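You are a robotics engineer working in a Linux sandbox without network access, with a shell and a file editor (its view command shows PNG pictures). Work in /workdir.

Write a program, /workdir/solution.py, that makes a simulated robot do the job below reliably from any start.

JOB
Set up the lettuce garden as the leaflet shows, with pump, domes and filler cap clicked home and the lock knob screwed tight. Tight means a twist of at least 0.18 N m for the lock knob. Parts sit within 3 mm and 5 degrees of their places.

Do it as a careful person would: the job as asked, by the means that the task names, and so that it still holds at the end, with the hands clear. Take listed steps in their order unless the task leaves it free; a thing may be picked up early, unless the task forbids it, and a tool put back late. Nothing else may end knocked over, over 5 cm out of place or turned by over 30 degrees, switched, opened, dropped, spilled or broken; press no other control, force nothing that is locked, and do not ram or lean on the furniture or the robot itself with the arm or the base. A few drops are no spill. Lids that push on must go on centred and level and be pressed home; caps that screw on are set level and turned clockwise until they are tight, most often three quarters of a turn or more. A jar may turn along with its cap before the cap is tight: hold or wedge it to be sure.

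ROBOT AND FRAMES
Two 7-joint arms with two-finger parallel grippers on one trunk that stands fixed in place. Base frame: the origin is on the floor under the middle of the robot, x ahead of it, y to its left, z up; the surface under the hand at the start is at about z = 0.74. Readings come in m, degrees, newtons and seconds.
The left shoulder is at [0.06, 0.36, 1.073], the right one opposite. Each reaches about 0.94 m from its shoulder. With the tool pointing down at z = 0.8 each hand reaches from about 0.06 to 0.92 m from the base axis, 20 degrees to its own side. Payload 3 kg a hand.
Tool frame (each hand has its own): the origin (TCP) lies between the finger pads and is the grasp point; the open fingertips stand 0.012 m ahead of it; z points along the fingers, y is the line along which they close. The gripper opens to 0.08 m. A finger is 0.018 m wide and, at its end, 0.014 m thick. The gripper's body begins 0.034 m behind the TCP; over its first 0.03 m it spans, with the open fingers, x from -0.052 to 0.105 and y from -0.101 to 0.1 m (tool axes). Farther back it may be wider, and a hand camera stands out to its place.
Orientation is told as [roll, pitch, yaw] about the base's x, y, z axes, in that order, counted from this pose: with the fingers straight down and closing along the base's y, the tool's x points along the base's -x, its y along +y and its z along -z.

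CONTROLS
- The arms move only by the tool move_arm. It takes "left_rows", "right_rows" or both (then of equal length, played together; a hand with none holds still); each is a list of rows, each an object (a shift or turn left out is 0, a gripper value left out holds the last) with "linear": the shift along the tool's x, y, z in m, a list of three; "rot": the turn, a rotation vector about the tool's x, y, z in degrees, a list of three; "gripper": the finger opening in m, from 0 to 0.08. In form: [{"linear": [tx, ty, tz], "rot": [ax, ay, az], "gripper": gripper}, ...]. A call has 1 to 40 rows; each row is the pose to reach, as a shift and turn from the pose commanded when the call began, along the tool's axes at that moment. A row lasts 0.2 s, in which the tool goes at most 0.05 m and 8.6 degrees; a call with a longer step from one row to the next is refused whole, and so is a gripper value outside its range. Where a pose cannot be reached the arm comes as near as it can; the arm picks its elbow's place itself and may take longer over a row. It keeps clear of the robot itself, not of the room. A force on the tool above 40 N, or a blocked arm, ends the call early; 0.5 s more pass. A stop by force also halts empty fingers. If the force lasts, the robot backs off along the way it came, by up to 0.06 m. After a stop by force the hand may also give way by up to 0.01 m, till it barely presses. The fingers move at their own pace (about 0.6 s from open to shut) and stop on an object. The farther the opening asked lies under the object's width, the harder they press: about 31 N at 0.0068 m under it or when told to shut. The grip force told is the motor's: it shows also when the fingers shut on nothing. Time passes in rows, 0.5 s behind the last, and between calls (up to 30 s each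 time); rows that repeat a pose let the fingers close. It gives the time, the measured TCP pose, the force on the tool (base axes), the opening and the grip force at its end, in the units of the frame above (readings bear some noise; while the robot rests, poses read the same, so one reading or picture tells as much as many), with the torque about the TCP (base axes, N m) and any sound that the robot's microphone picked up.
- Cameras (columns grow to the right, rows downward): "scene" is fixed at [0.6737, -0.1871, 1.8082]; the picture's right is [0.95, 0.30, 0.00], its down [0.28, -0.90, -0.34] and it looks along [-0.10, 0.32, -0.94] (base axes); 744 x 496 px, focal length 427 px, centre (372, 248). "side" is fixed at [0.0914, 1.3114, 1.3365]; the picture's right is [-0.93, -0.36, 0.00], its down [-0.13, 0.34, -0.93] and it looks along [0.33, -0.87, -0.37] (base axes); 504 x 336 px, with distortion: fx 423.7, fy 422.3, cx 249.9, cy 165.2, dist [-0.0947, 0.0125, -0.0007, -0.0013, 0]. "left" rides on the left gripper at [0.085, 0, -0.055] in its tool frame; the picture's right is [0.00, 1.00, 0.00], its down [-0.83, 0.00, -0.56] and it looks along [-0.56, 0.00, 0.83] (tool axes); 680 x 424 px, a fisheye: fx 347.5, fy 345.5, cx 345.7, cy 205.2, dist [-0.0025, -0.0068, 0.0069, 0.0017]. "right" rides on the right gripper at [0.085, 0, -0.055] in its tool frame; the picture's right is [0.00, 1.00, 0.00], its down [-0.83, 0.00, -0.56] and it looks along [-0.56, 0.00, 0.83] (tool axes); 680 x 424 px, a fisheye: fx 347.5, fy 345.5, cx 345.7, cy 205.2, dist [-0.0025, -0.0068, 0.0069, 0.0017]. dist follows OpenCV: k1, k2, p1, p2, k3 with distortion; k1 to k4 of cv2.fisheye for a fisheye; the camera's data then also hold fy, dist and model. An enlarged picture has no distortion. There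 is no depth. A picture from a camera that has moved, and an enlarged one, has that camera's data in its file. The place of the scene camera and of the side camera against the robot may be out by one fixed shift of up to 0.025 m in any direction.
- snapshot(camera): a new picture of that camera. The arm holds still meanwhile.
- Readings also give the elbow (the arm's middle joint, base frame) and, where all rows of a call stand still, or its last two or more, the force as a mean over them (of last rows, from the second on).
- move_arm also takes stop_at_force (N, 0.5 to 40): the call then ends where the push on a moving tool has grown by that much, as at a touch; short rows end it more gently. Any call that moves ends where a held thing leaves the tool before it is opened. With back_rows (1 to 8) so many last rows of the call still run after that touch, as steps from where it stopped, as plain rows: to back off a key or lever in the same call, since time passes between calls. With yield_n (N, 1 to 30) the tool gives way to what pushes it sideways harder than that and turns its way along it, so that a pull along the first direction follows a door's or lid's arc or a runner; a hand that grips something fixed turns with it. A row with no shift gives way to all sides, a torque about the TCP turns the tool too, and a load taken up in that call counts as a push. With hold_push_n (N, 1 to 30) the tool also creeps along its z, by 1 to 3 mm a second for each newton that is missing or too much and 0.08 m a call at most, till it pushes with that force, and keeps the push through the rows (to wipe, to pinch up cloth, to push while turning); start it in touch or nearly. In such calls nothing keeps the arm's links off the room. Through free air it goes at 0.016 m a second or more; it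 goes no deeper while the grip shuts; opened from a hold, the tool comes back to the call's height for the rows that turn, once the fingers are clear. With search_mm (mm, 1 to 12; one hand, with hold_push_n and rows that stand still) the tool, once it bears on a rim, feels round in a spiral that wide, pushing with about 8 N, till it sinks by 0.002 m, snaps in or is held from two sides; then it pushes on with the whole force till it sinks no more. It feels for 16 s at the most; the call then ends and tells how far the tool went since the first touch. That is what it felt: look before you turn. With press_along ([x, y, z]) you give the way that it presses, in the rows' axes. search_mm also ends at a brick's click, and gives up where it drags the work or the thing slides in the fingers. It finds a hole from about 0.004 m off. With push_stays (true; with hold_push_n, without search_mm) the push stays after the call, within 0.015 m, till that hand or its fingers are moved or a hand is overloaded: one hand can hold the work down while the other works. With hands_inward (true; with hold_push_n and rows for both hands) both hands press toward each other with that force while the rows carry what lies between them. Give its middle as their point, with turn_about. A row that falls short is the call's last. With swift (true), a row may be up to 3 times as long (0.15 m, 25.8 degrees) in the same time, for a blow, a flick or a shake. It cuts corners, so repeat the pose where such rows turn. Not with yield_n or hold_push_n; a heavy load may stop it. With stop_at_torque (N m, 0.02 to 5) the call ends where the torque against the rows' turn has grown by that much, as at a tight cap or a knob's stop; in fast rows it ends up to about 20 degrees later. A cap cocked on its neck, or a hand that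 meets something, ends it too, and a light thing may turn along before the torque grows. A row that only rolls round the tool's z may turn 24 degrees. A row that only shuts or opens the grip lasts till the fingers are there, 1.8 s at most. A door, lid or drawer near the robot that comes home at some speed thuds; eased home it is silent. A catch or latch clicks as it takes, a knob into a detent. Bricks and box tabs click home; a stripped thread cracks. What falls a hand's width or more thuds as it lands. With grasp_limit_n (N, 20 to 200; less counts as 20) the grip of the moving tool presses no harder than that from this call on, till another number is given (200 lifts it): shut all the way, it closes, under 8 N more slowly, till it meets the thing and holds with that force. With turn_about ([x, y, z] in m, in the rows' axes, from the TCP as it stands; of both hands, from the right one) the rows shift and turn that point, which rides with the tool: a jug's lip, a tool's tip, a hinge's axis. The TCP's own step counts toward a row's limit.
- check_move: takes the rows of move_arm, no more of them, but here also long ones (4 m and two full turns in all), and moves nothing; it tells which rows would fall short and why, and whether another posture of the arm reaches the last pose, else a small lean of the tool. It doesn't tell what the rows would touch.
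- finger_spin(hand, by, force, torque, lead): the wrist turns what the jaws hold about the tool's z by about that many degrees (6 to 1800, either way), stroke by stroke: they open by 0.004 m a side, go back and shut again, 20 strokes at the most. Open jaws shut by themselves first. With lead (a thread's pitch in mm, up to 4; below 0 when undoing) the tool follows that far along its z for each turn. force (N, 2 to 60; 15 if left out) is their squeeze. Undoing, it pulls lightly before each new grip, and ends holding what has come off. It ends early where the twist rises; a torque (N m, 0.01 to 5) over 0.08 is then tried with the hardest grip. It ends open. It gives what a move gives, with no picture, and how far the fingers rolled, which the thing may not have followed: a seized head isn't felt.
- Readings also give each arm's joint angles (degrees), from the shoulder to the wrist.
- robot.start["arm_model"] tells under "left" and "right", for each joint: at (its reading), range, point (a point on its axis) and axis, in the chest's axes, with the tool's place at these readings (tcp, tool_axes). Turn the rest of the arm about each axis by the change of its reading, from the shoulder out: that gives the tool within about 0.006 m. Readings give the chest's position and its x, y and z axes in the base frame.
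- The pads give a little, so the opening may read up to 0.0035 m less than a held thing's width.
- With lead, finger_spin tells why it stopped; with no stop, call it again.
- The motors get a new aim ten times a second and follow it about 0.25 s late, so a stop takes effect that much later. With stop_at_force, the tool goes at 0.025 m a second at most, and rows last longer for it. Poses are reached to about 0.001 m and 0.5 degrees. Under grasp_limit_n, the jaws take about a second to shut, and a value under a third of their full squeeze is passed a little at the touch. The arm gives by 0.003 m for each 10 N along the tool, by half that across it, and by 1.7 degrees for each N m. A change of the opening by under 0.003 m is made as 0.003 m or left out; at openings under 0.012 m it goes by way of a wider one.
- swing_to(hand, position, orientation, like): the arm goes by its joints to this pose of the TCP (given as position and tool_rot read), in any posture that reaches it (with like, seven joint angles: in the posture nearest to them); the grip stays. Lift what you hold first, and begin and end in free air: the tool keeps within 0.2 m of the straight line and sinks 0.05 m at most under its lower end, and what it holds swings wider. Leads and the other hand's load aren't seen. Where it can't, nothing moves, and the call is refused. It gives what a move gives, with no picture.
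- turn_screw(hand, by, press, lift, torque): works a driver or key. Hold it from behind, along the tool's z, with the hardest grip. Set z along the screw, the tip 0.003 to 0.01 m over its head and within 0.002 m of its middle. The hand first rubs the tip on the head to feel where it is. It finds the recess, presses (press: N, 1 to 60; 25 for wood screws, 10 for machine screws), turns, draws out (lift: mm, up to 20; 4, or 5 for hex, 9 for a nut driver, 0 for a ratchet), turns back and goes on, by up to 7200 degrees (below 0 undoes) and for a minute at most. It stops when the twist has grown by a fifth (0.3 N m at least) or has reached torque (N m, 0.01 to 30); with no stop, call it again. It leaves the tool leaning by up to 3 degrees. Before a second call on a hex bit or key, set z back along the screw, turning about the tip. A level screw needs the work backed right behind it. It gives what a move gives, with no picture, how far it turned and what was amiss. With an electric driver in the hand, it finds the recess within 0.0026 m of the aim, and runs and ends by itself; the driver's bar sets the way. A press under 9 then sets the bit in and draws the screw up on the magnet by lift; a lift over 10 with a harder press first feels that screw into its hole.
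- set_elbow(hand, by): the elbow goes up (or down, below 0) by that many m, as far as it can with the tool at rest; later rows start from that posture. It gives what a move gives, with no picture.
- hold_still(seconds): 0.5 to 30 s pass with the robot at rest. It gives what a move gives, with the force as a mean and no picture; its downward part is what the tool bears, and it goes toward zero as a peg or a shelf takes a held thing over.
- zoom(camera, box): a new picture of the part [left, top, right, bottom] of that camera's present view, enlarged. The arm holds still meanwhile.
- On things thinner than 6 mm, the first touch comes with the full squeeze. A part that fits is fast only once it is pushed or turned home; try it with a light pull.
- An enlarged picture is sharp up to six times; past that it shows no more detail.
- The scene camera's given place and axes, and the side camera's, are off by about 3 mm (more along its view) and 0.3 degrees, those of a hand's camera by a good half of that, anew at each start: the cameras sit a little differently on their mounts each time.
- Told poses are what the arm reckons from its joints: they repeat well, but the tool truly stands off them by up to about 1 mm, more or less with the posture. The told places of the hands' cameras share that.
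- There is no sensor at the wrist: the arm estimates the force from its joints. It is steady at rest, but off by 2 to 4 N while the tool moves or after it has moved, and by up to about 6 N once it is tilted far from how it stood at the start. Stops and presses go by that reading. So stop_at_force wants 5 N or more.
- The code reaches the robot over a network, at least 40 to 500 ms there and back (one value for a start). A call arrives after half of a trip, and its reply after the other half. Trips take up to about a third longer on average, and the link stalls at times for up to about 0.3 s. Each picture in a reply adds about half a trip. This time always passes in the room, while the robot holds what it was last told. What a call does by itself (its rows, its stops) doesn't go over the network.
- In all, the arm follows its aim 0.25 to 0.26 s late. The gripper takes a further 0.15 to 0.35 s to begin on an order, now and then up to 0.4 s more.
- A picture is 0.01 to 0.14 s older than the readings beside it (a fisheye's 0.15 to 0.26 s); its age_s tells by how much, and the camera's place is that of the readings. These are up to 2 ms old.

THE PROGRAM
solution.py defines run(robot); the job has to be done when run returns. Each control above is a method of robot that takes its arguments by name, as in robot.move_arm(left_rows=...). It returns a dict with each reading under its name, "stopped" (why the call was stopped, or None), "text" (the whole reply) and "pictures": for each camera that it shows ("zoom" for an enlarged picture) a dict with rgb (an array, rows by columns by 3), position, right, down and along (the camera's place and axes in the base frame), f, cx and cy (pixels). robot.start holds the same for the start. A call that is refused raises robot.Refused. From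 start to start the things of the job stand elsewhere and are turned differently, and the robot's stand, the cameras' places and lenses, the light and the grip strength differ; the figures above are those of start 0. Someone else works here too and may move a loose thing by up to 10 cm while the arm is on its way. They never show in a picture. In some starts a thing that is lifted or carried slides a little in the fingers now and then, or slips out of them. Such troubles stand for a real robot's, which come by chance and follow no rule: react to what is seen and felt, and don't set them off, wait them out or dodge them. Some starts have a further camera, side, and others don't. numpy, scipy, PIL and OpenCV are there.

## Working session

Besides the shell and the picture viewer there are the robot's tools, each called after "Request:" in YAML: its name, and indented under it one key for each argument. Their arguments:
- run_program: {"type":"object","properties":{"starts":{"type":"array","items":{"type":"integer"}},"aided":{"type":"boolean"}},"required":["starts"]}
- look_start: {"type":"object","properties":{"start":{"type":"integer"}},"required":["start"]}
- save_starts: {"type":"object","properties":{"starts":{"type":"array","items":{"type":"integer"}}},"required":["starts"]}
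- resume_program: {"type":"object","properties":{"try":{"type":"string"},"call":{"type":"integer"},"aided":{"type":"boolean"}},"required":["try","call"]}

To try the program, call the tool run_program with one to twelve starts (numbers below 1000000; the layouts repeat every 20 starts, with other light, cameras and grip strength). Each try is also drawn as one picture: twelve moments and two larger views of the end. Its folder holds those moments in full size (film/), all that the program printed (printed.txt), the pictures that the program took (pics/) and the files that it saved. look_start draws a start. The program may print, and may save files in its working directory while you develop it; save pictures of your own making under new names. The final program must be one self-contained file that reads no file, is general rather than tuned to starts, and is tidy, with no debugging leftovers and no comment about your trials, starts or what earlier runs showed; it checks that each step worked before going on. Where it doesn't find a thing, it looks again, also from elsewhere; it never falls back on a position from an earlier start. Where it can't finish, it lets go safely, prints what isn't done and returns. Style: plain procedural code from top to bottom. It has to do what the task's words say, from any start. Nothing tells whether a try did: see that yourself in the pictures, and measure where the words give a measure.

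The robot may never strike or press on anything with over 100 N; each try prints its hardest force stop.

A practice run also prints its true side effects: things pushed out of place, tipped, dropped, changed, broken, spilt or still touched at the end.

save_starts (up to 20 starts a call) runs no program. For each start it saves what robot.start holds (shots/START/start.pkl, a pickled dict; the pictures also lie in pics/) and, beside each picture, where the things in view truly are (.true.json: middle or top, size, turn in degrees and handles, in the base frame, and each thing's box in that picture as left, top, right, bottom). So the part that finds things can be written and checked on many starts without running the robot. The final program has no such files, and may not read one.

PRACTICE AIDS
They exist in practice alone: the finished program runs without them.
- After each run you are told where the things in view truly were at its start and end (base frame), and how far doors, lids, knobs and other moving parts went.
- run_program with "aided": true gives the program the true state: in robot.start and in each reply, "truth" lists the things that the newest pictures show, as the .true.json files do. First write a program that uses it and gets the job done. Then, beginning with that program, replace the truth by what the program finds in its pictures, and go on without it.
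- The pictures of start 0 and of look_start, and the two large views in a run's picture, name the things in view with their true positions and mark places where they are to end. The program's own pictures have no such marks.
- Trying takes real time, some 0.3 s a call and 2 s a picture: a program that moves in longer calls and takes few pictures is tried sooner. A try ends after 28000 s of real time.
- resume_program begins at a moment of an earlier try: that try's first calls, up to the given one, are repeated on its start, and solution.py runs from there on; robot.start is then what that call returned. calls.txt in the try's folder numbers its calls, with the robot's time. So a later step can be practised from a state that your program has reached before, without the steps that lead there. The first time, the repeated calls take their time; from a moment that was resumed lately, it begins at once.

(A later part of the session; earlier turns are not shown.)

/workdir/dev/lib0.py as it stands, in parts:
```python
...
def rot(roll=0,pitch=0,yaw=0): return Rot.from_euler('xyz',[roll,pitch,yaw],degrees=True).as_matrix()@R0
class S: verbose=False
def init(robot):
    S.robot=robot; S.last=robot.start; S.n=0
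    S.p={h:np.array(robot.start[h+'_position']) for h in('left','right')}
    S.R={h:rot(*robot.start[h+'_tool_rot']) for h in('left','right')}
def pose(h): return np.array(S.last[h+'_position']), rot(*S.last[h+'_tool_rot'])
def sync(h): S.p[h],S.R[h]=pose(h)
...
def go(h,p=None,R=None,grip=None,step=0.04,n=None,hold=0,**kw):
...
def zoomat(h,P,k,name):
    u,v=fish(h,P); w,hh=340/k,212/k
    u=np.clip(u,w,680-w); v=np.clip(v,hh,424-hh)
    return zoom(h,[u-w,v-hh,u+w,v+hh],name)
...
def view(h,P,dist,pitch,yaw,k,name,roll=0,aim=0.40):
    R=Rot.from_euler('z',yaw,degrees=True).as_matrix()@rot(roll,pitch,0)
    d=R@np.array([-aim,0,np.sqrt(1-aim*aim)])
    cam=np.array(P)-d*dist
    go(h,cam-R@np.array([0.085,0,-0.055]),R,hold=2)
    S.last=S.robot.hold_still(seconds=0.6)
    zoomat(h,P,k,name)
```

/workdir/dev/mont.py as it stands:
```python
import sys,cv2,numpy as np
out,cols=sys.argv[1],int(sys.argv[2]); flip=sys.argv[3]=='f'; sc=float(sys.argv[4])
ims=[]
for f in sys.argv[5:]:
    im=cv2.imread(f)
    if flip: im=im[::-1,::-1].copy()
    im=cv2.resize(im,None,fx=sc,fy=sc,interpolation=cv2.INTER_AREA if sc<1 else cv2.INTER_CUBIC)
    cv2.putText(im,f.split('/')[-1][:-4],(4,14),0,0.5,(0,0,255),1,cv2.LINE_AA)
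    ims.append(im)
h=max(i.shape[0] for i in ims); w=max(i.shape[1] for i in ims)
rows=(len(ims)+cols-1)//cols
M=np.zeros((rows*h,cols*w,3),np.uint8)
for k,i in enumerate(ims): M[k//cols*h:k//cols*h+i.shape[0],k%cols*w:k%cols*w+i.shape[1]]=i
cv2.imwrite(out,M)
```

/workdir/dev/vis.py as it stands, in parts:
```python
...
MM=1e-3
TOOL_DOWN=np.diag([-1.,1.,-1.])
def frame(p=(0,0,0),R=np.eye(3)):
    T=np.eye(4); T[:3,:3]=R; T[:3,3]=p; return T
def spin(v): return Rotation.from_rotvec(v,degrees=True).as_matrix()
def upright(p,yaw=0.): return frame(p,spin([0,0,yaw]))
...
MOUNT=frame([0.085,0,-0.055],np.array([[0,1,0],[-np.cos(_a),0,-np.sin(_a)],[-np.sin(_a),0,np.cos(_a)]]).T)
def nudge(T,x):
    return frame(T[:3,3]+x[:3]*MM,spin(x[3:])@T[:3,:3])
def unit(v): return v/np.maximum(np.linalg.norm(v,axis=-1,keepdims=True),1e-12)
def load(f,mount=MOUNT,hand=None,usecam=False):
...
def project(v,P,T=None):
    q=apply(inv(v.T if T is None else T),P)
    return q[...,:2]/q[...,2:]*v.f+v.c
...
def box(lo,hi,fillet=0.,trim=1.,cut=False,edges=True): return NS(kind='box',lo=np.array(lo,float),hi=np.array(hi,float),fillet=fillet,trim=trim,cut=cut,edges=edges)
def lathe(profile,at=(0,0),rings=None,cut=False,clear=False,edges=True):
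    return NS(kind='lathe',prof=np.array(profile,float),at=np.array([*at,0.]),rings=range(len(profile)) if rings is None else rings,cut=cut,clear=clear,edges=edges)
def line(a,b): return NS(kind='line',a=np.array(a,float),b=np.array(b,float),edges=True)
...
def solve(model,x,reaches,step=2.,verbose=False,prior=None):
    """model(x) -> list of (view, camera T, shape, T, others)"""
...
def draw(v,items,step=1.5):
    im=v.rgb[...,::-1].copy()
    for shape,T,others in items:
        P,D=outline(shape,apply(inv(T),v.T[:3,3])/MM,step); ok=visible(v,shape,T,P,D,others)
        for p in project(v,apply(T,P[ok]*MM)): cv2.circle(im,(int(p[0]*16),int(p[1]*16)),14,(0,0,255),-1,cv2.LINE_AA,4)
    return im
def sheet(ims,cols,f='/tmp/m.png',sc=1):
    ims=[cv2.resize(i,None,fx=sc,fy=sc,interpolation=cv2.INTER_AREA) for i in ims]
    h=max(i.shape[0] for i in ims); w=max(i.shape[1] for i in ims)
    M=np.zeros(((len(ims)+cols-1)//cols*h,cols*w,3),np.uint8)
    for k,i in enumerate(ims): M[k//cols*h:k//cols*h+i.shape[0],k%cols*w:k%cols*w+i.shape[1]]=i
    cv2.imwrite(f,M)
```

View /tmp/m.png

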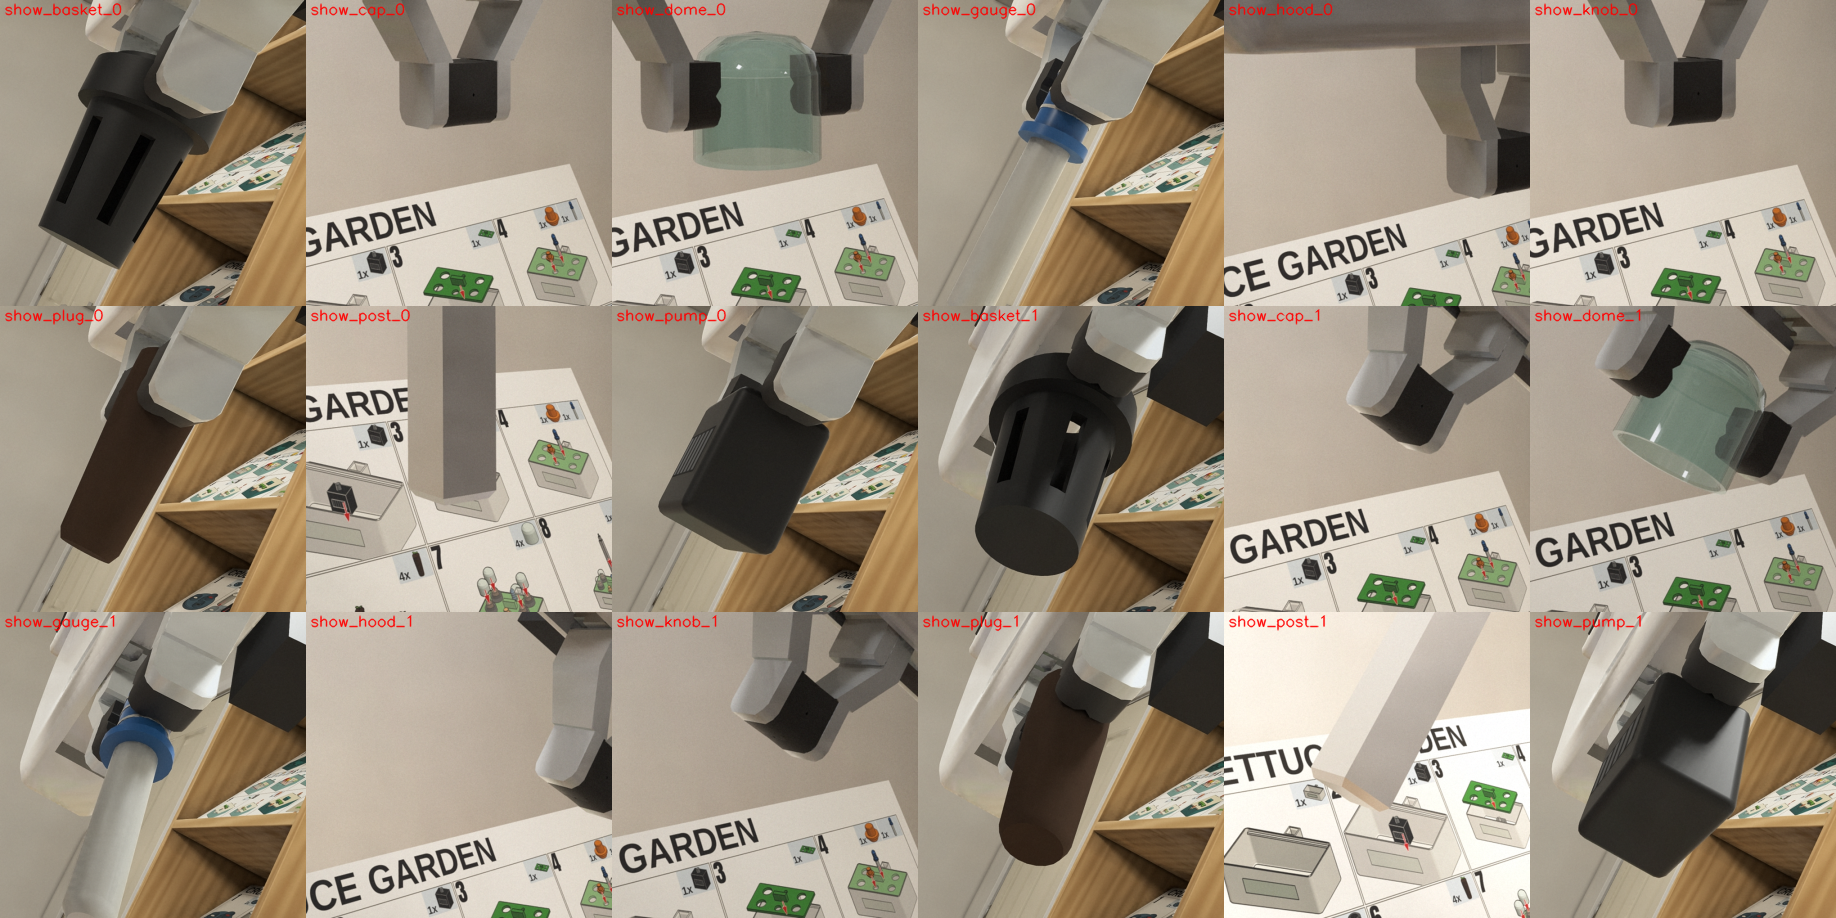

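```bash
cd /workdir; cat >> dev/vis.py <<'EOF'
def deck_shape(q=[101.5,56.5,62,27,15.4,36,6.12,-36,10.8,6]):
    a,b,hx,hy,hr,gy,gr,cy,cr,t=q
    s=[box([-a,-b,-t],[a,b,0],trim=6)]
    for x,y,r in [(hx,hy,hr),(-hx,hy,hr),(hx,-hy,hr),(-hx,-hy,hr),(0,gy,gr),(0,cy,cr)]:
        s.append(lathe([(r,-t-2),(r,-t),(r,0),(r,2)],(x,y),rings=[1,2],cut=True))
    s.append(box([-22,-6,0],[22,6,22],edges=False))
    return s
def calib(run,h,n=5):
    tr=[t for t in pickle.load(open(run+'/truth.pkl','rb')) if t['name']=='grow deck'][0]
    T0=upright([*tr['centre'][:2],0.75],tr['yaw'])
    V=[load(f'{run}/deck_{h}_{i}.pkl',hand=h) for i in range(n)]
    s=deck_shape()
    def model(x):
        T=nudge(T0,x[:6]); M=nudge(MOUNT,x[6:12])
        return [(v,v.tool@M,s,T,()) for v in V]
    x,m,sd=solve(model,np.zeros(12),[20,14,8,5,3,3],prior=[5,5,1,.1,.1,1]+[2,2,2,.2,.2,.2],step=2.13)
    print(h,x.round(2),m)
    return nudge(MOUNT,x[6:])
def rectify(v,O,ex,ey,xr,yr,k=8,grid=5,gamma=0.7):
    xs=np.arange(xr[0],xr[1],1/k); ys=np.arange(yr[1],yr[0],-1/k)
    P=np.array(O)+(xs[None,:,None]*np.array(ex)+ys[:,None,None]*np.array(ey))*MM
    uv=project(v,P).astype(np.float32)
    im=cv2.remap(((v.rgb[...,::-1]/255.)**gamma*255).astype(np.uint8),uv[...,0],uv[...,1],cv2.INTER_CUBIC)
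    ov=im.copy()
    for x in range(int(np.ceil(xr[0]/grid))*grid,xr[1],grid):
        u=int((x-xr[0])*k); cv2.line(ov,(u,0),(u,9999),(0,255,255) if x else (0,0,255),1)
        if x%(2*grid)==0: cv2.putText(im,str(x),(u+1,12),0,.4,(0,0,255),1,cv2.LINE_AA)
    for y in range(int(np.ceil(yr[0]/grid))*grid,yr[1],grid):
        u=int((yr[1]-y)*k); cv2.line(ov,(0,u),(9999,u),(0,255,255) if y else (0,0,255),1)
        if y%(2*grid)==0: cv2.putText(im,str(y),(0,u-1),0,.4,(0,0,255),1,cv2.LINE_AA)
    return cv2.addWeighted(im,.75,ov,.25,0)
def tool_of(v,h):
    return frame(v.last[h+'_position'],Rotation.from_euler('xyz',v.last[h+'_tool_rot'],degrees=True).as_matrix()@TOOL_DOWN)
np.set_printoptions(precision=2,suppress=True,linewidth=170)
EOF
cat > /tmp/a.py <<'EOF'
import sys; sys.path.insert(0,'/workdir/dev')
from vis import *
run='runs/009_start4'
M={h:calib(run,h) for h in('left','right')}
pickle.dump(M,open(run+'/mounts.pkl','wb'))
ims=[]
for n,h in [('basket','left'),('plug','left'),('gauge','left'),('pump','left'),('dome','right')]:
    o='left' if h=='right' else 'right'
    v=load(f'{run}/show_{n}_0.pkl',M[o],o); T=tool_of(v,h)
    d=T[:3,3]-v.T[:3,3]; print(n,d); ex=unit(np.cross(d,[0,0,1.]))
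    ims.append(rectify(v,T[:3,3],ex,[0,0,1],(-22,22),(-80,20)))
sheet(ims,5)
EOF
python3 /tmp/a.py
```

```text
left [-0.16  0.   -0.45  0.03 -0.06 -0.14 -0.2  -0.68  2.24  0.12 -0.02  0.23] 0.13400386706544487
right [ 0.1   0.43  1.25 -0.1  -0.05  0.1   2.29 -0.03 -2.29 -0.04 -0.13 -0.03] 0.15553802672981537
basket [0.04 0.19 0.07]
plug [0.04 0.19 0.07]
gauge [0.04 0.19 0.07]
pump [0.05 0.19 0.07]
dome [ 0.18 -0.12 -0.02]
```

View /tmp/m.png

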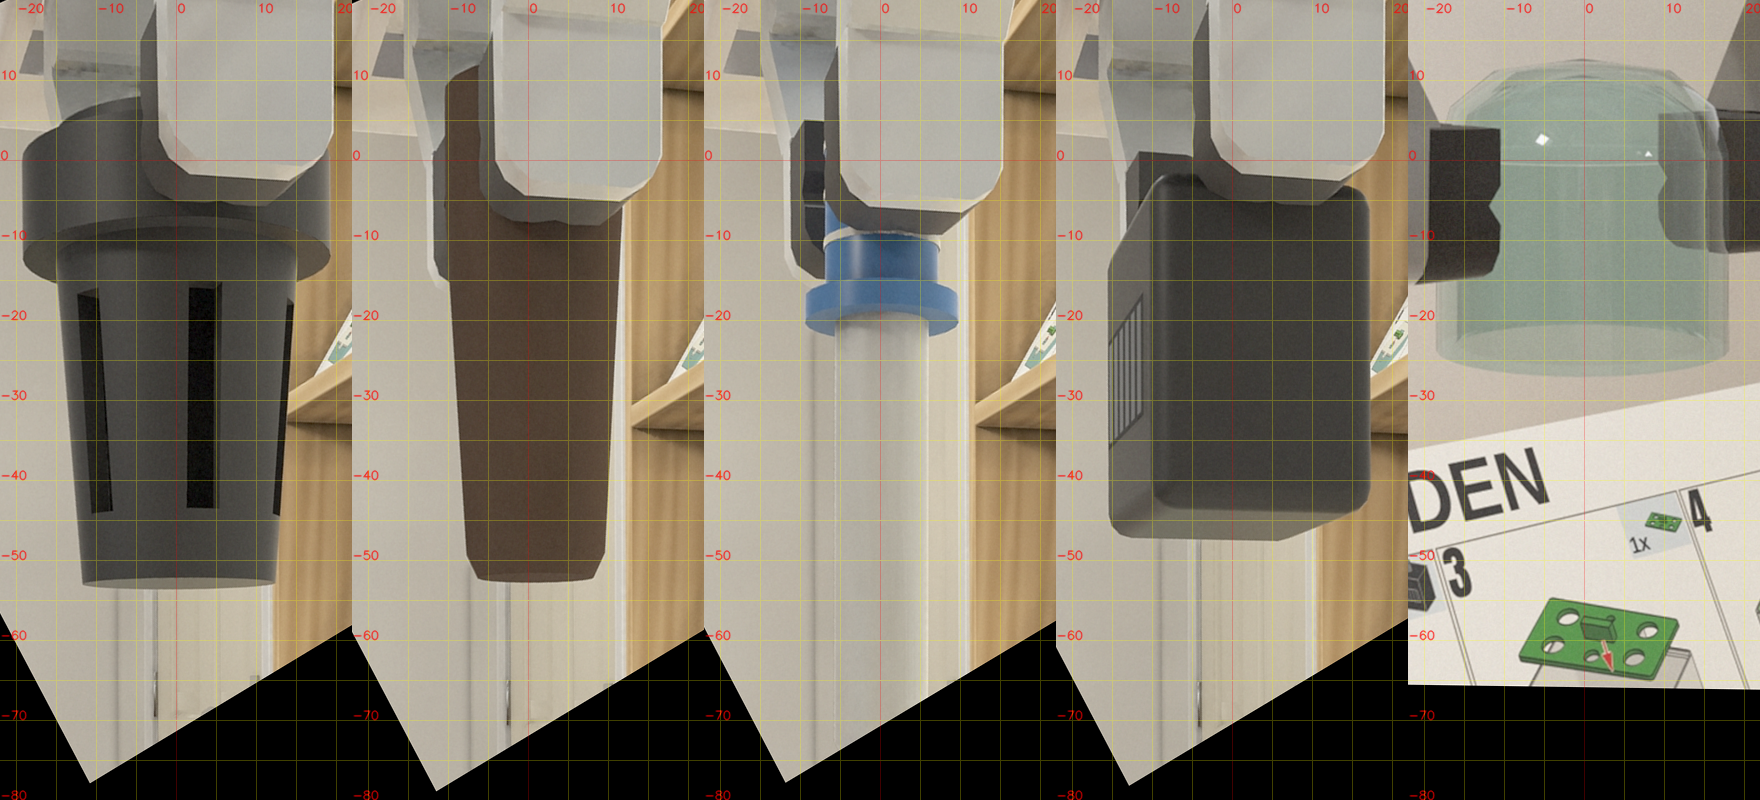

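```bash
cd /workdir; cat > /tmp/a.py <<'EOF'
import sys; sys.path.insert(0,'/workdir/dev')
from vis import *
run='runs/009_start4'
M=pickle.load(open(run+'/mounts.pkl','rb'))
tr={t['name']:t for t in pickle.load(open(run+'/truth.pkl','rb'))}
def base(q):
    a,b,w,sy,so,si,sh,lz,ly,pa,pb,pz,px,py,sc=q
    return [box([-a,-b,0],[a,b,85],fillet=1,trim=8),box([-a+w,-b+w,3],[a-w,b-w,99],cut=True,edges=False),
      box([-96,b-w-ly,lz-3],[96,b-w,lz]),box([-96,-b+w,lz-3],[96,-b+w+ly,lz]),
      box([-so,sy-so,0],[so,sy+so,sh]),box([-si,sy-si,3],[si,sy+si,sh+5],cut=True,edges=False),
      *[line([*p,sh],[*r,sh]) for p,r in [((-10,sy-sc),(10,sy-sc)),((-10,sy+sc),(10,sy+sc)),((-sc,sy-10),(-sc,sy+10)),((sc,sy-10),(sc,sy+10))]],
      box([px-pa,py-pb,3],[px+pa,py+pb,pz])]
q=np.array([105,60,3,74,14,9.4,85,79,4,21,16,11,0,0,11.4])
t=tr['garden base']; T0=upright([*t['centre'][:2],0.74],t['yaw'])@frame([0,-0.014,0])
V=[load(f'{run}/{n}_{i}.pkl',M['left'],'left') for i in range(5) for n in('base','sock','seat')]
def model(x): return [(v,v.T,base(x[6:]),nudge(T0,x[:6]),()) for v in V]
x,m,sd=solve(model,np.r_[np.zeros(6),q],[25,16,10],prior=[2,2,.5,.1,.1,1]+[.02]*7+[3,2,2,2,3,1,1,.1],step=2.13)
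x,m,sd=solve(model,x,[10,6,4,3],prior=[2,2,.5,.1,.1,1]+[1]*15,step=2.13,verbose=True)
print(x[:6],x[6:],sd,sep='\n')
sheet([draw(v,[(s,T,o)]) for v,_,s,T,o in [model(x)[i] for i in(0,1,2,9,10,11)]],3,sc=.9)
EOF
python3 /tmp/a.py
```

```text
10 7617 med 0.7 inl 0.6
6 7619 med 0.65 inl 0.62
4 7620 med 0.61 inl 0.63
3 7598 med 0.58 inl 0.63
[-0.68 -0.22  0.12  0.05  0.27 -0.31]
[104.93  59.9    2.79  74.25  14.08   9.4   85.02  78.32   5.02  21.63  16.64  13.37   0.05   0.35  11.16]
[0.01 0.01 0.01 0.01 0.01 0.   0.01 0.01 0.01 0.01 0.   0.5  0.02 0.02 0.01 0.01 0.01 0.03 0.01 0.01 0.01]
```

View /tmp/m.png

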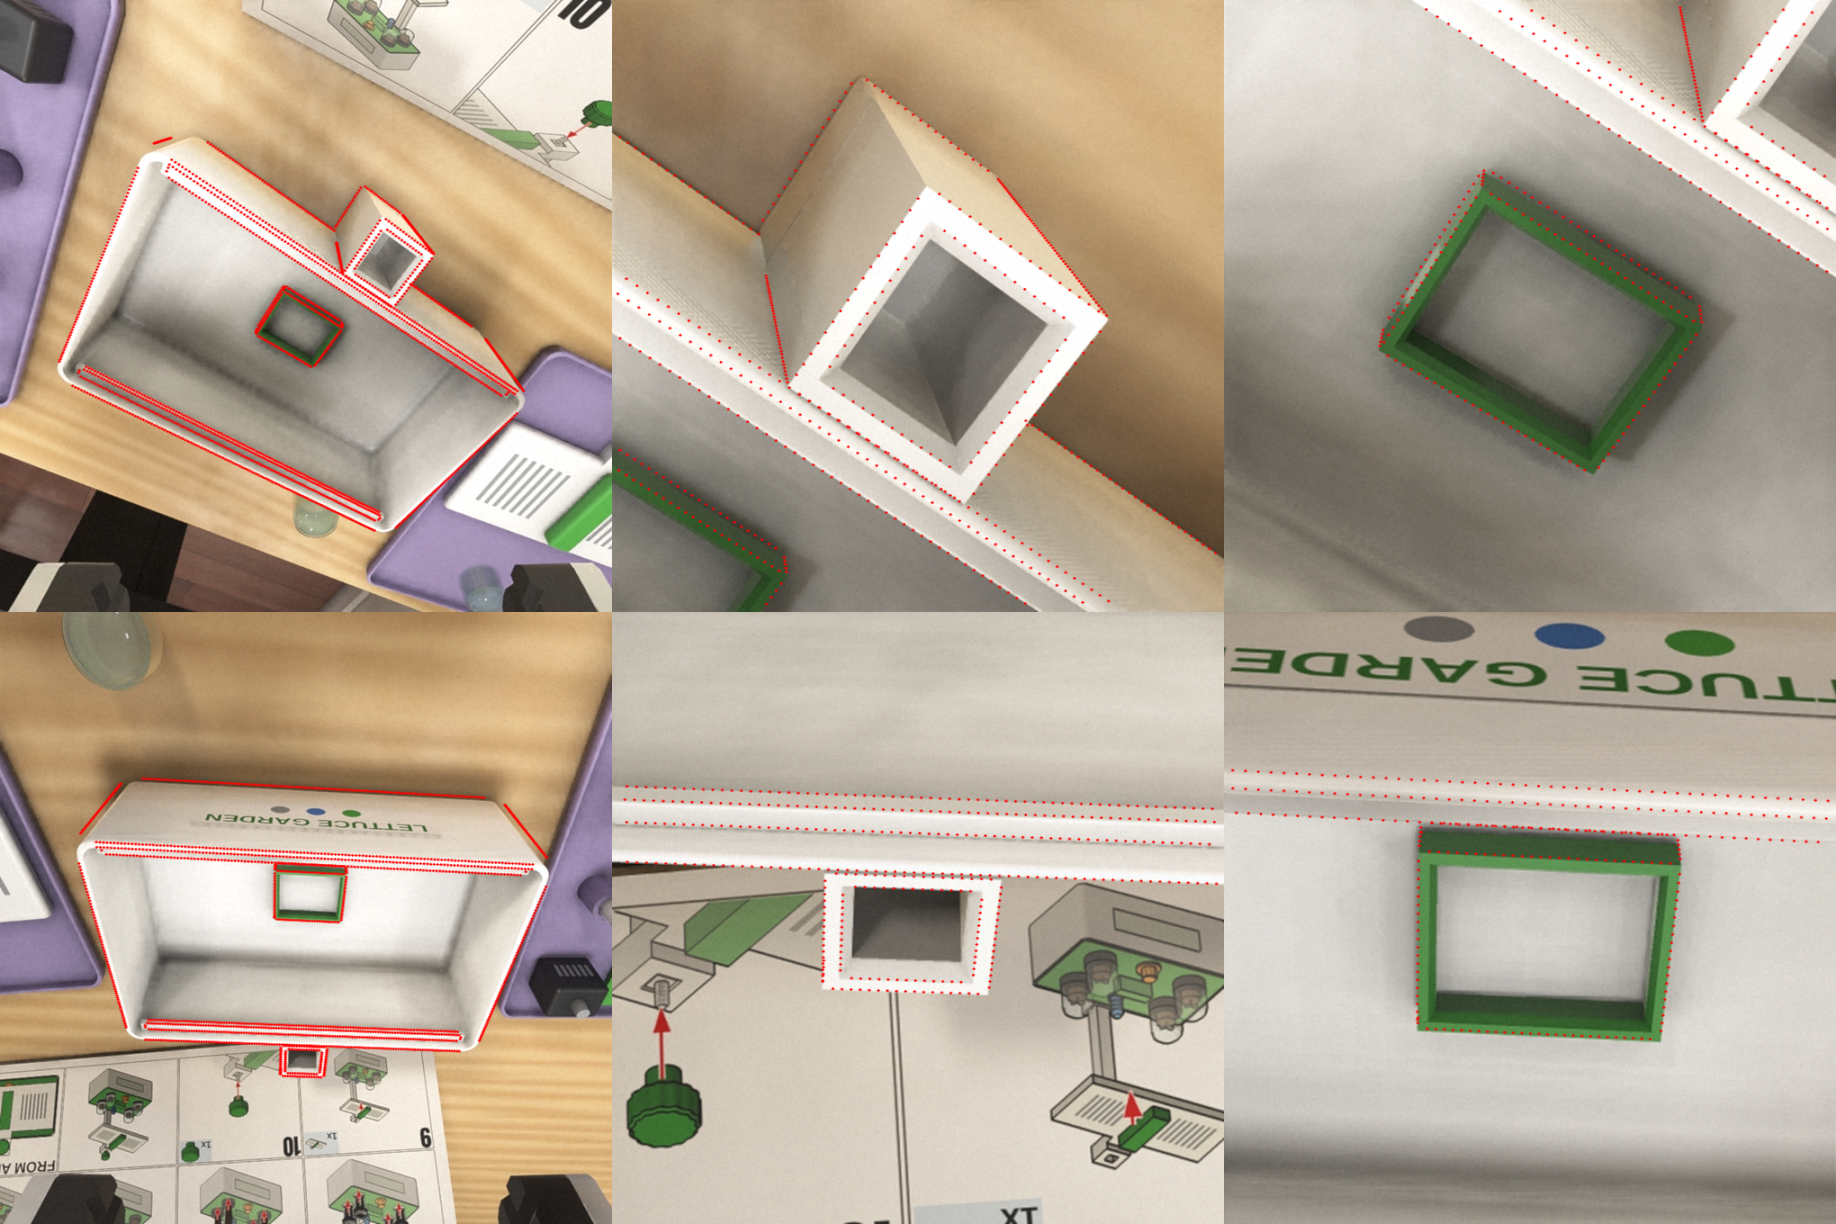

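```bash
cd /workdir; cat > /tmp/body.py <<'EOF'
def Rz(a): return Rot.from_euler('z',a,degrees=True).as_matrix()
def gom(h,*a,**k):
    sync(h); return go(h,*a,**k)
def err(h,P,R,tag):
    p,Rm=pose(h); print(tag,np.round((p-P)*1000,1),np.round(Rot.from_matrix(Rm@R.T).as_rotvec(degrees=True),2),S.last[h+'_wrist_force'])
def run(robot):
    init(robot)
    D=np.array(T('deck')['centre']); D[2]=0.748
    pickle.dump(robot.start['truth'],open('truth.pkl','wb'))
    C=lambda n,i=0:np.array(T(n,i)['centre'])
    H=C('hood'); Ry=Rz(T('hood')['yaw']+91)
    cap=H+Ry@[-0.0795,-0.1405,0]; knob=H+Ry@[-0.018,-0.1405,0]; handle=H+Ry@[-0.0195,0,0]
    go('right',S.p['right']*[1,1,0]+[0,0,1.15])
    go('right',[0.45,-0.45,1.15])
    for P,yaw in (([0.55,0.1,0.98],0),([0.62,0.0,0.98],-100)):
        P=np.array(P); R=rot(0,0,yaw); h='left'
        gom(h,P,R); err(h,P,R,'arrive')
        for i in range(3): gom(h,P,R); err(h,P,R,'fix')
        for i in range(3):
            P=P-[0,0,0.01]; gom(h,P,R,n=2); err(h,P,R,'down')
        for i in range(3):
            P=P-[0,0,0.01]; go(h,P,R,n=2); err(h,P,R,'down open loop')
        for i in range(3):
            P=P+[0.0003,0,0]; go(h,P,R); err(h,P,R,'x open loop')
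        for i in range(3):
            P=P-[0,0.0003,0]; go(h,P,R); err(h,P,R,'y open loop')
    for h in ('left','right'):
        gom(h,[0.5,0.1,1.1] if h=='left' else [0.5,-0.1,1.1],rot(0,0,0))
        gom(h,[D[0]-0.05,D[1],1.1])
        sg=1 if h=='left' else -1
        for i,(d,pitch,yaw) in enumerate([(0.24,0,0),(0.30,25,0),(0.36,0,-40),(0.24,0,-90),(0.24,0,-150)]):
            view(h,D,d,pitch,sg*yaw,1.9 if d<0.25 else 2.4,f'deck_{h}_{i}')
        gom(h,S.p[h]*[1,1,0]+[0,0,1.05],R=rot(0,0,-80*sg))
        if h=='left':
            for n,i in (('gauge',0),('pump',0),('basket',2),('plug',2)):
                for j,(d,pitch,yaw) in enumerate([(0.25,-10,-90),(0.22,23,0),(0.25,-10,0)]):
                    view(h,C(n,i),d,pitch,yaw,5.5,f'tray_{n}_{j}')
            gom(h,[0.35,0.55,1.15],rot())
        else:
            gom(h,[0.5,0,1.1],rot())
            for n,c,d0 in (('cap',cap,0.35),('knob',knob,0.37),('dome',C('dome',1),0.3),('post',C('post')+[0,0,0.095],0.2)):
                for j,(d,pitch,yaw) in enumerate([(d0,-12,-70),(d0,20,0),(d0,-12,0)]):
                    gom(h,S.p[h]*[1,1,0]+[0,0,1.15]); view(h,c,d,pitch,yaw,6,f'tray_{n}_{j}')
            gom(h,[0.45,-0.3,1.15],rot())
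    jobs=[('right','cap',cap,0.766,5,0.04),('right','post',C('post'),0.948,5,0.04),('right','knob',knob,0.766,5,0.045),('right','hood',handle,0.772,5,0.05)]
    for h,name,c,z,yaw,w in jobs:
        o='left'; sg=-1
        gom(h,[c[0],c[1],1.1],rot(0,0,yaw),grip=w)
        gom(h,[c[0],c[1],z+0.06]); gom(h,[c[0],c[1],z],step=0.02,hold=2)
        S.verbose=True
        gom(h,grip=0.0,n=1)
        keep=(S.p[h].copy(),S.R[h].copy())
        S.last=robot.hold_still(seconds=0.5); zoomat(h,[c[0],c[1],z-0.01],4,f'grip_{name}')
        gom(h,[c[0],c[1],1.1 if name!='post' else 1.2],step=0.03)
        S.verbose=False
        if name=='post':
            B=C('base'); P=B+Rz(T('base')['yaw'])@[0,0.0602,0]; R=rot(0,0,T('base')['yaw']+90)
            gom(h,[P[0],P[1],1.2],R); gom(h,[P[0],P[1],1.04],R); gom(h,[P[0],P[1],1.04],R)
            S.verbose=True
            gom(h,[P[0],P[1],0.94],R,stop_at_force=8,step=0.01)
            gom(h,grip=0.04,n=1); gom(h,[P[0],P[1],1.2])
            S.verbose=False
            continue
        P=np.array([0.52,0.0,1.15])
        gom(h,P*[1,0,1]+[0,c[1],0]); gom(h,P,rot(0,0,0),step=0.03)
        for i,roll in enumerate((0,-sg*35)):
            gom(h,P,rot(roll,0,0),hold=2)
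            Q=P+S.R[h]@[0,0,0.015]
            if name=='hood': Q=Q+S.R[h]@[-0.07,0,0]
            sync(o); view(o,Q,0.22 if name!='hood' else 0.33,-55,sg*40,6,f'show_{name}_{i}',aim=0.42)
            zoomat(h,P+S.R[h]@[0,0,0.02],4,f'own_{name}_{i}')
            gom(o,S.p[o]+[-0.04,-sg*0.08,0.03])
        gom(o,[0.42,0.33,1.2],rot())
        gom(h,P,rot())
        gom(h,keep[0]*[1,1,0]+[0,0,1.15],keep[1],step=0.03)
        gom(h,keep[0]+[0,0,0.06],step=0.03); gom(h,keep[0]+[0,0,0.0005],step=0.015,hold=1)
        gom(h,grip=w,n=1); gom(h,keep[0]*[1,1,0]+[0,0,1.15])
EOF
cat dev/lib0.py /tmp/body.py > solution.py
```

```text
(no output)
```

Request:
run_program:
  starts: [4]
  aided: true

```text
start 4: the program ran to its end; ended at 453 s after 254 calls; force stops 0; side effects: none; picture: runs/010_start4/film.png
truly, at the start (base frame, m): garden base middle [0.59, -0.006, 0.782], turned -93.0 degrees; grow deck middle [0.612, 0.315, 0.757], turned -90.0 degrees; water gauge middle [0.575, 0.175, 0.785], turned -90.0 degrees; grow basket middle [0.512, 0.387, 0.771], turned -90.0 degrees; seed plug middle [0.453, 0.387, 0.774], turned -90.0 degrees; grow basket middle [0.512, 0.319, 0.771], turned -90.0 degrees; seed plug middle [0.453, 0.319, 0.774], turned -90.0 degrees; grow basket middle [0.512, 0.251, 0.771], turned -90.0 degrees; seed plug middle [0.453, 0.251, 0.774], turned -90.0 degrees; grow basket middle [0.512, 0.183, 0.771], turned -90.0 degrees; seed plug middle [0.453, 0.183, 0.774], turned -90.0 degrees; lamp post middle [0.637, -0.41, 0.859], turned -85.0 degrees; lamp hood middle [0.577, -0.273, 0.757], turned -85.0 degrees; water pump middle [0.64, 0.175, 0.768], turned -90.0 degrees; grow dome middle [0.449, -0.092, 0.758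], turned 159.0 degrees; grow dome middle [0.44, -0.274, 0.762], turned -85.0 degrees
truly, at the end (base frame, m): garden base middle [0.59, -0.006, 0.782], turned -93.0 degrees; grow deck middle [0.612, 0.315, 0.757], turned -90.0 degrees; water gauge middle [0.575, 0.175, 0.785], turned -90.0 degrees; grow basket middle [0.512, 0.387, 0.771], turned -90.0 degrees; seed plug middle [0.453, 0.387, 0.774], turned -90.0 degrees; grow basket middle [0.512, 0.319, 0.771], turned -90.0 degrees; seed plug middle [0.453, 0.319, 0.774], turned -90.0 degrees; grow basket middle [0.512, 0.251, 0.771], turned -90.0 degrees; seed plug middle [0.453, 0.251, 0.774], turned -90.0 degrees; grow basket middle [0.512, 0.183, 0.771], turned -90.0 degrees; seed plug middle [0.453, 0.183, 0.774], turned -90.0 degrees; lamp post middle [0.65, -0.009, 0.88], turned -93.0 degrees; lamp hood middle [0.577, -0.273, 0.757], turned -84.0 degrees; water pump middle [0.64, 0.175, 0.768], turned -90.0 degrees; grow dome middle [0.449, -0.092, 0.758], turned 159.0 degrees; grow dome middle [0.441, -0.274, 0.762], turned -85.0 degrees
 a turn about the tool's z of: [180.0, -190.0] []
go right [ 0.6367 -0.4101  0.9482] {} -> t=325.8 p=[0.6367, -0.4101, 0.9483] rot=[-0.1, -0.1, 5.1] F=[-0.9, 0.3, -0.1] M=[-0.33, -0.05, 0.05] w=0.0174 g=45.0 stop=None | right joints allow a turn about the tool's z of: [120.0, -240.0] []
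go right [ 0.637 -0.41   1.2  ] {} -> t=330.6 p=[0.6377, -0.4108, 1.2005] rot=[-0.1, 0.0, 5.1] F=[-0.7, 0.5, -0.3] M=[-0.1, 0.11, 0.03] w=0.0174 g=45.1 stop=None | right joints allow a turn about the tool's z of: [120.0, -230.0] []
go right [ 0.6501 -0.0092  0.94  ] {'stop_at_force': 8} -> t=341.0 p=[0.6505, -0.0096, 0.9693] rot=[0.0, 0.0, -3.1] F=[-0.2, 0.1, 1.2] M=[-0.1, 0.13, 0.05] w=0.0174 g=45.2 stop=stopped in row 9 (right hand): the force on the tool changed by as much as was asked; the commanded pose now lies on the row's line, as far along as the tool got | right joints allow a turn about the tool's z of: [70.0, -270.0] / stopped in row 9 (right hand): the force on the tool changed by as much as was asked; the commanded pose now lies on the row's line, as far along as the tool got []
go right [ 0.6505 -0.0096  0.9693] {} -> t=342.5 p=[0.6505, -0.0096, 0.9693] rot=[0.0, 0.0, -3.1] F=[-0.5, 0.3, 1.2] M=[-0.08, 0.14, 0.04] w=0.0403 g=0.1 stop=None | right joints allow a turn about the tool's z of: [70.0, -270.0] []
go right [ 0.6501 -0.0092  1.2   ] {} -> t=344.7 p=[0.6501, -0.0091, 1.1996] rot=[0.0, 0.0, -3.1] F=[-1.5, 0.3, 0.7] M=[-0.13, -0.19, 0.0] w=0.0403 g=0.2 stop=None | right joints allow a turn about the tool's z of: [70.0, -260.0] []
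go right [ 0.5742 -0.4149  0.7655] {} -> t=354.3 p=[0.5742, -0.4149, 0.7658] rot=[-0.2, 0.0, 5.1] F=[-1.4, 0.2, 0.1] M=[-0.18, -0.01, 0.11] w=0.029 g=44.8 stop=None | right joints allow a turn about the tool's z of: [170.0, -240.0] []
go right [ 0.5738 -0.4146  1.1   ] {} -> t=359.6 p=[0.5734, -0.4138, 1.1001] rot=[-0.2, 0.0, 5.1] F=[-1.4, 0.0, -0.3] M=[-0.27, -0.13, 0.02] w=0.029 g=44.6 stop=None | right joints allow a turn about the tool's z of: [170.0, -190.0] []
go right [ 0.5579 -0.2747  0.7717] {} -> t=408.6 p=[0.5579, -0.2747, 0.7718] rot=[0.0, 0.2, 5.1] F=[-1.4, 0.2, 1.0] M=[-0.36, -0.17, 0.21] w=0.0216 g=45.8 stop=None | right joints allow a turn about the tool's z of: [160.0, -190.0] []
go right [ 0.5576 -0.275   1.1   ] {} -> t=413.7 p=[0.5575, -0.2752, 1.0997] rot=[0.0, 0.2, 5.0] F=[-2.1, 0.5, -1.0] M=[-0.19, -0.17, 0.05] w=0.0216 g=45.4 stop=None | right joints allow a turn about the tool's z of: [160.0, -210.0] []
```

```bash
cd /workdir; cd runs/010*; head -32 printed.txt; python3 ../../dev/mont.py /tmp/m.png 3 f 0.7 show_*_0.png show_*_1.png
```

```text
arrive [ 0.  -0.6 -0.5] [0.2 0.  0.1] [0.3, 1.7, 0.5]
fix [ 0.1 -0.2 -0.5] [0. 0. 0.] [-0.3, 1.4, 0.9]
fix [ 0.1 -0.1  0.9] [0. 0. 0.] [0.7, 1.8, 0.5]
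fix [-0.5  0.6 -0.5] [0. 0. 0.] [1.4, 2.1, 0.5]
down [ 0.1 -0.1  0.1] [0. 0. 0.] [0.1, 2.5, 1.3]
down [0.3 0.  0.2] [0. 0. 0.] [-0.7, 0.3, 2.7]
down [ 0.5 -0.1  0.2] [0. 0. 0.] [-0.4, 1.0, 2.2]
down open loop [ 0.4 -0.1  0. ] [0. 0. 0.] [-0.3, 1.5, 2.6]
down open loop [ 0.5 -0.1  0.2] [0. 0. 0.] [0.7, 1.0, 2.1]
down open loop [ 0.5 -0.1  0.1] [0. 0. 0.] [-0.2, 1.3, 0.2]
x open loop [0.2 0.  0.2] [0. 0. 0.] [-0.2, 1.2, 0.2]
x open loop [-0.1  0.   0.1] [0. 0. 0.] [-0.3, 1.3, 0.2]
x open loop [-0.4  0.   0.1] [0. 0. 0.] [-0.3, 1.3, 0.1]
y open loop [-0.1 -0.3  0.2] [0. 0. 0.] [-1.5, 1.0, 0.6]
y open loop [0.  0.2 0.3] [0. 0. 0.] [-1.3, 0.9, 0.7]
y open loop [0.  0.5 0.3] [0. 0. 0.] [-1.2, 0.9, 0.8]
arrive [ 0.1 -0.6  0.5] [-0.06  0.21 -0.2 ] [-1.6, 1.3, 0.0]
fix [-0.3 -0.4 -0.7] [-0.06  0.21 -0.  ] [-0.1, 1.5, -0.4]
fix [0.7 0.2 0.5] [-0.19 -0.48  0.  ] [0.2, 1.2, -0.2]
fix [-1.1  0.4  0.2] [ 0.18 -0.13 -0.  ] [0.8, 0.4, 1.0]
down [ 0.2  0.2 -0.3] [-0.06  0.21 -0.  ] [-0.3, 1.3, 0.5]
down [-0.5 -0.3  0. ] [-0.06  0.21 -0.  ] [0.2, 1.2, 1.9]
down [ 0.8  0.7 -0.2] [ 0.16 -0.23 -0.  ] [-0.6, 1.1, 2.1]
down open loop [1.  0.2 0. ] [ 0.16 -0.23 -0.  ] [-0.1, 1.1, 1.2]
down open loop [ 0.4 -0.2  0. ] [ 0.16 -0.23 -0.  ] [0.5, 0.3, 1.6]
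down open loop [ 0.8 -0.2 -0.1] [ 0.16 -0.23 -0.  ] [0.7, 0.0, 1.2]
x open loop [ 0.8  0.1 -0.4] [ 0.16 -0.23 -0.  ] [0.3, 0.3, 1.1]
x open loop [ 0.4  0.1 -0.4] [ 0.16 -0.23 -0.  ] [0.2, 0.2, 1.2]
x open loop [ 1.1  0.9 -0.3] [ 0.16 -0.23 -0.  ] [-0.3, 0.6, 0.2]
y open loop [ 1.2  0.2 -0.6] [ 0.16 -0.23 -0.  ] [-1.2, 0.7, 0.6]
y open loop [ 0.6 -0.4 -0.2] [ 0.16 -0.23 -0.  ] [-0.7, 2.7, 1.4]
y open loop [ 0.6  0.  -0.3] [ 0.16 -0.23 -0.  ] [-0.7, 2.8, 1.4]
```

View /tmp/m.png

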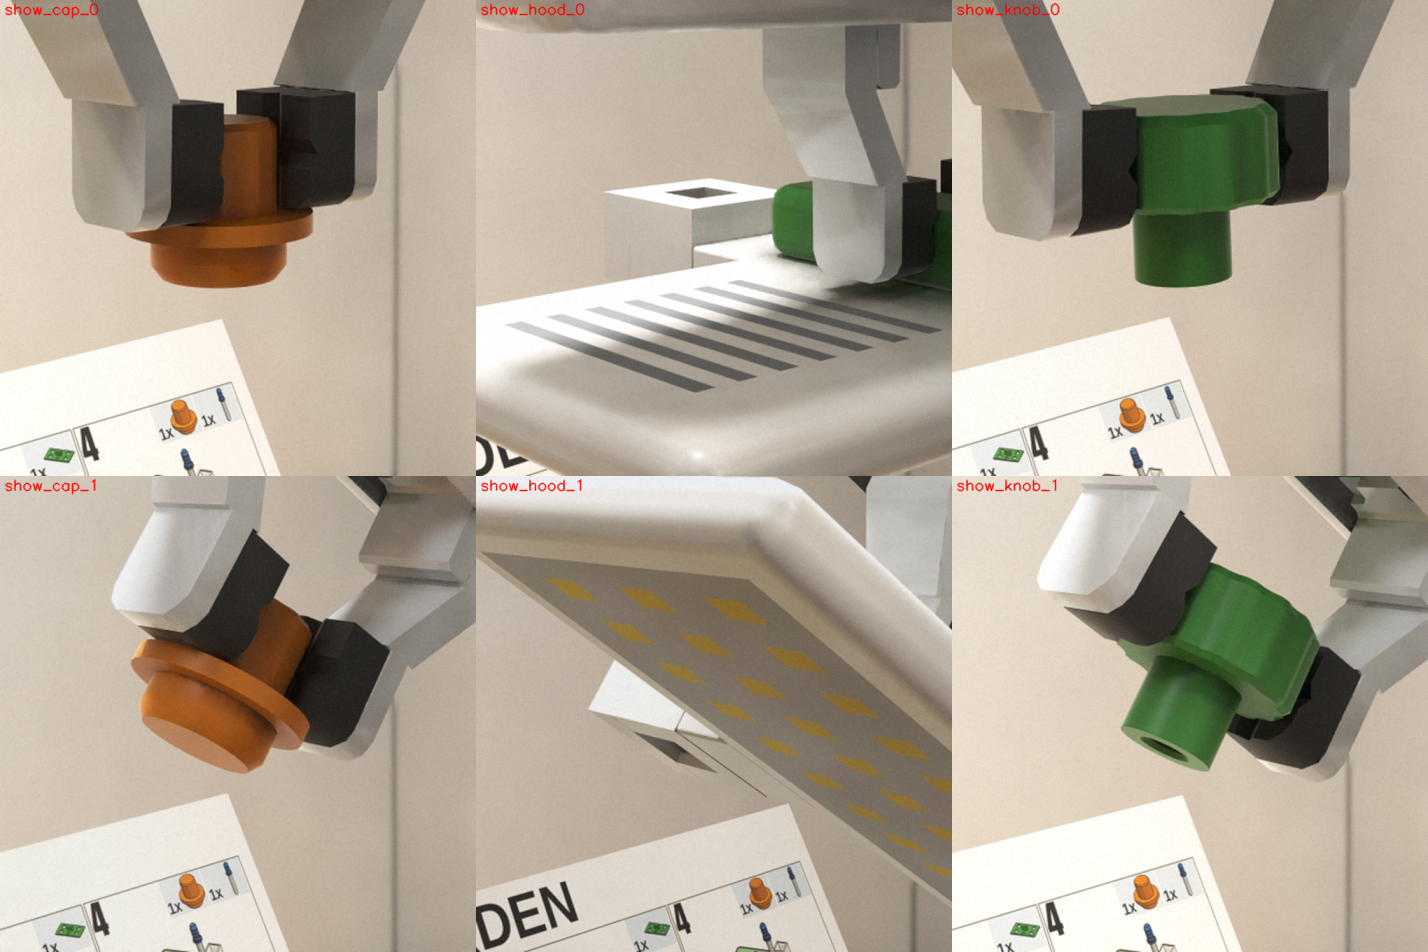

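```bash
cd /workdir; cat > /tmp/a.py <<'EOF'
import sys; sys.path.insert(0,'/workdir/dev')
from vis import *
run='runs/010_start4'
M={h:calib(run,h) for h in('left','right')}
pickle.dump(M,open(run+'/mounts.pkl','wb'))
ims=[]
for n,h in [('cap','right'),('knob','right')]:
    o='left' if h=='right' else 'right'
    v=load(f'{run}/show_{n}_0.pkl',M[o],o); T=tool_of(v,h)
    d=T[:3,3]-v.T[:3,3]; print(n,d); ex=unit(np.cross(d,[0,0,1.]))
    ims.append(rectify(v,T[:3,3],ex,[0,0,1],(-20,20),(-30,12),k=12))
v=load(f'{run}/tray_post_2.pkl',M['right'],'right'); d=np.array([0.637,-0.41,0.974])-v.T[:3,3]
ims.append(rectify(v,[0.637,-0.41,0.9745],unit(np.cross(d,[0,0,1.])),[0,0,1],(-20,20),(-45,5),k=10))
run='runs/009_start4'; M=pickle.load(open(run+'/mounts.pkl','rb'))
v=load(f'{run}/hood_0.pkl',M['right'],'right'); R=spin([0,0,-85]); O=np.array([0.577,-0.273,0.754])+R@[0,0.0525,0]
sheet(ims,3); a=cv2.imread('/tmp/m.png'); b=rectify(v,O,R[:,0],R[:,1],(-110,110),(-130,25),k=5,grid=10,gamma=1.5)
sheet([a,b],1)
EOF
python3 /tmp/a.py
```

```text
left [-0.03 -0.08 -0.2   0.06 -0.07 -0.11 -0.47 -0.76  1.86  0.13  0.04  0.19] 0.13417442524246798
right [-0.06  0.21  0.49 -0.02 -0.09  0.27  1.87 -0.92 -1.9  -0.11 -0.02 -0.17] 0.1728132669664273
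cap [ 0.17 -0.14 -0.02]
knob [ 0.17 -0.14 -0.02]
```

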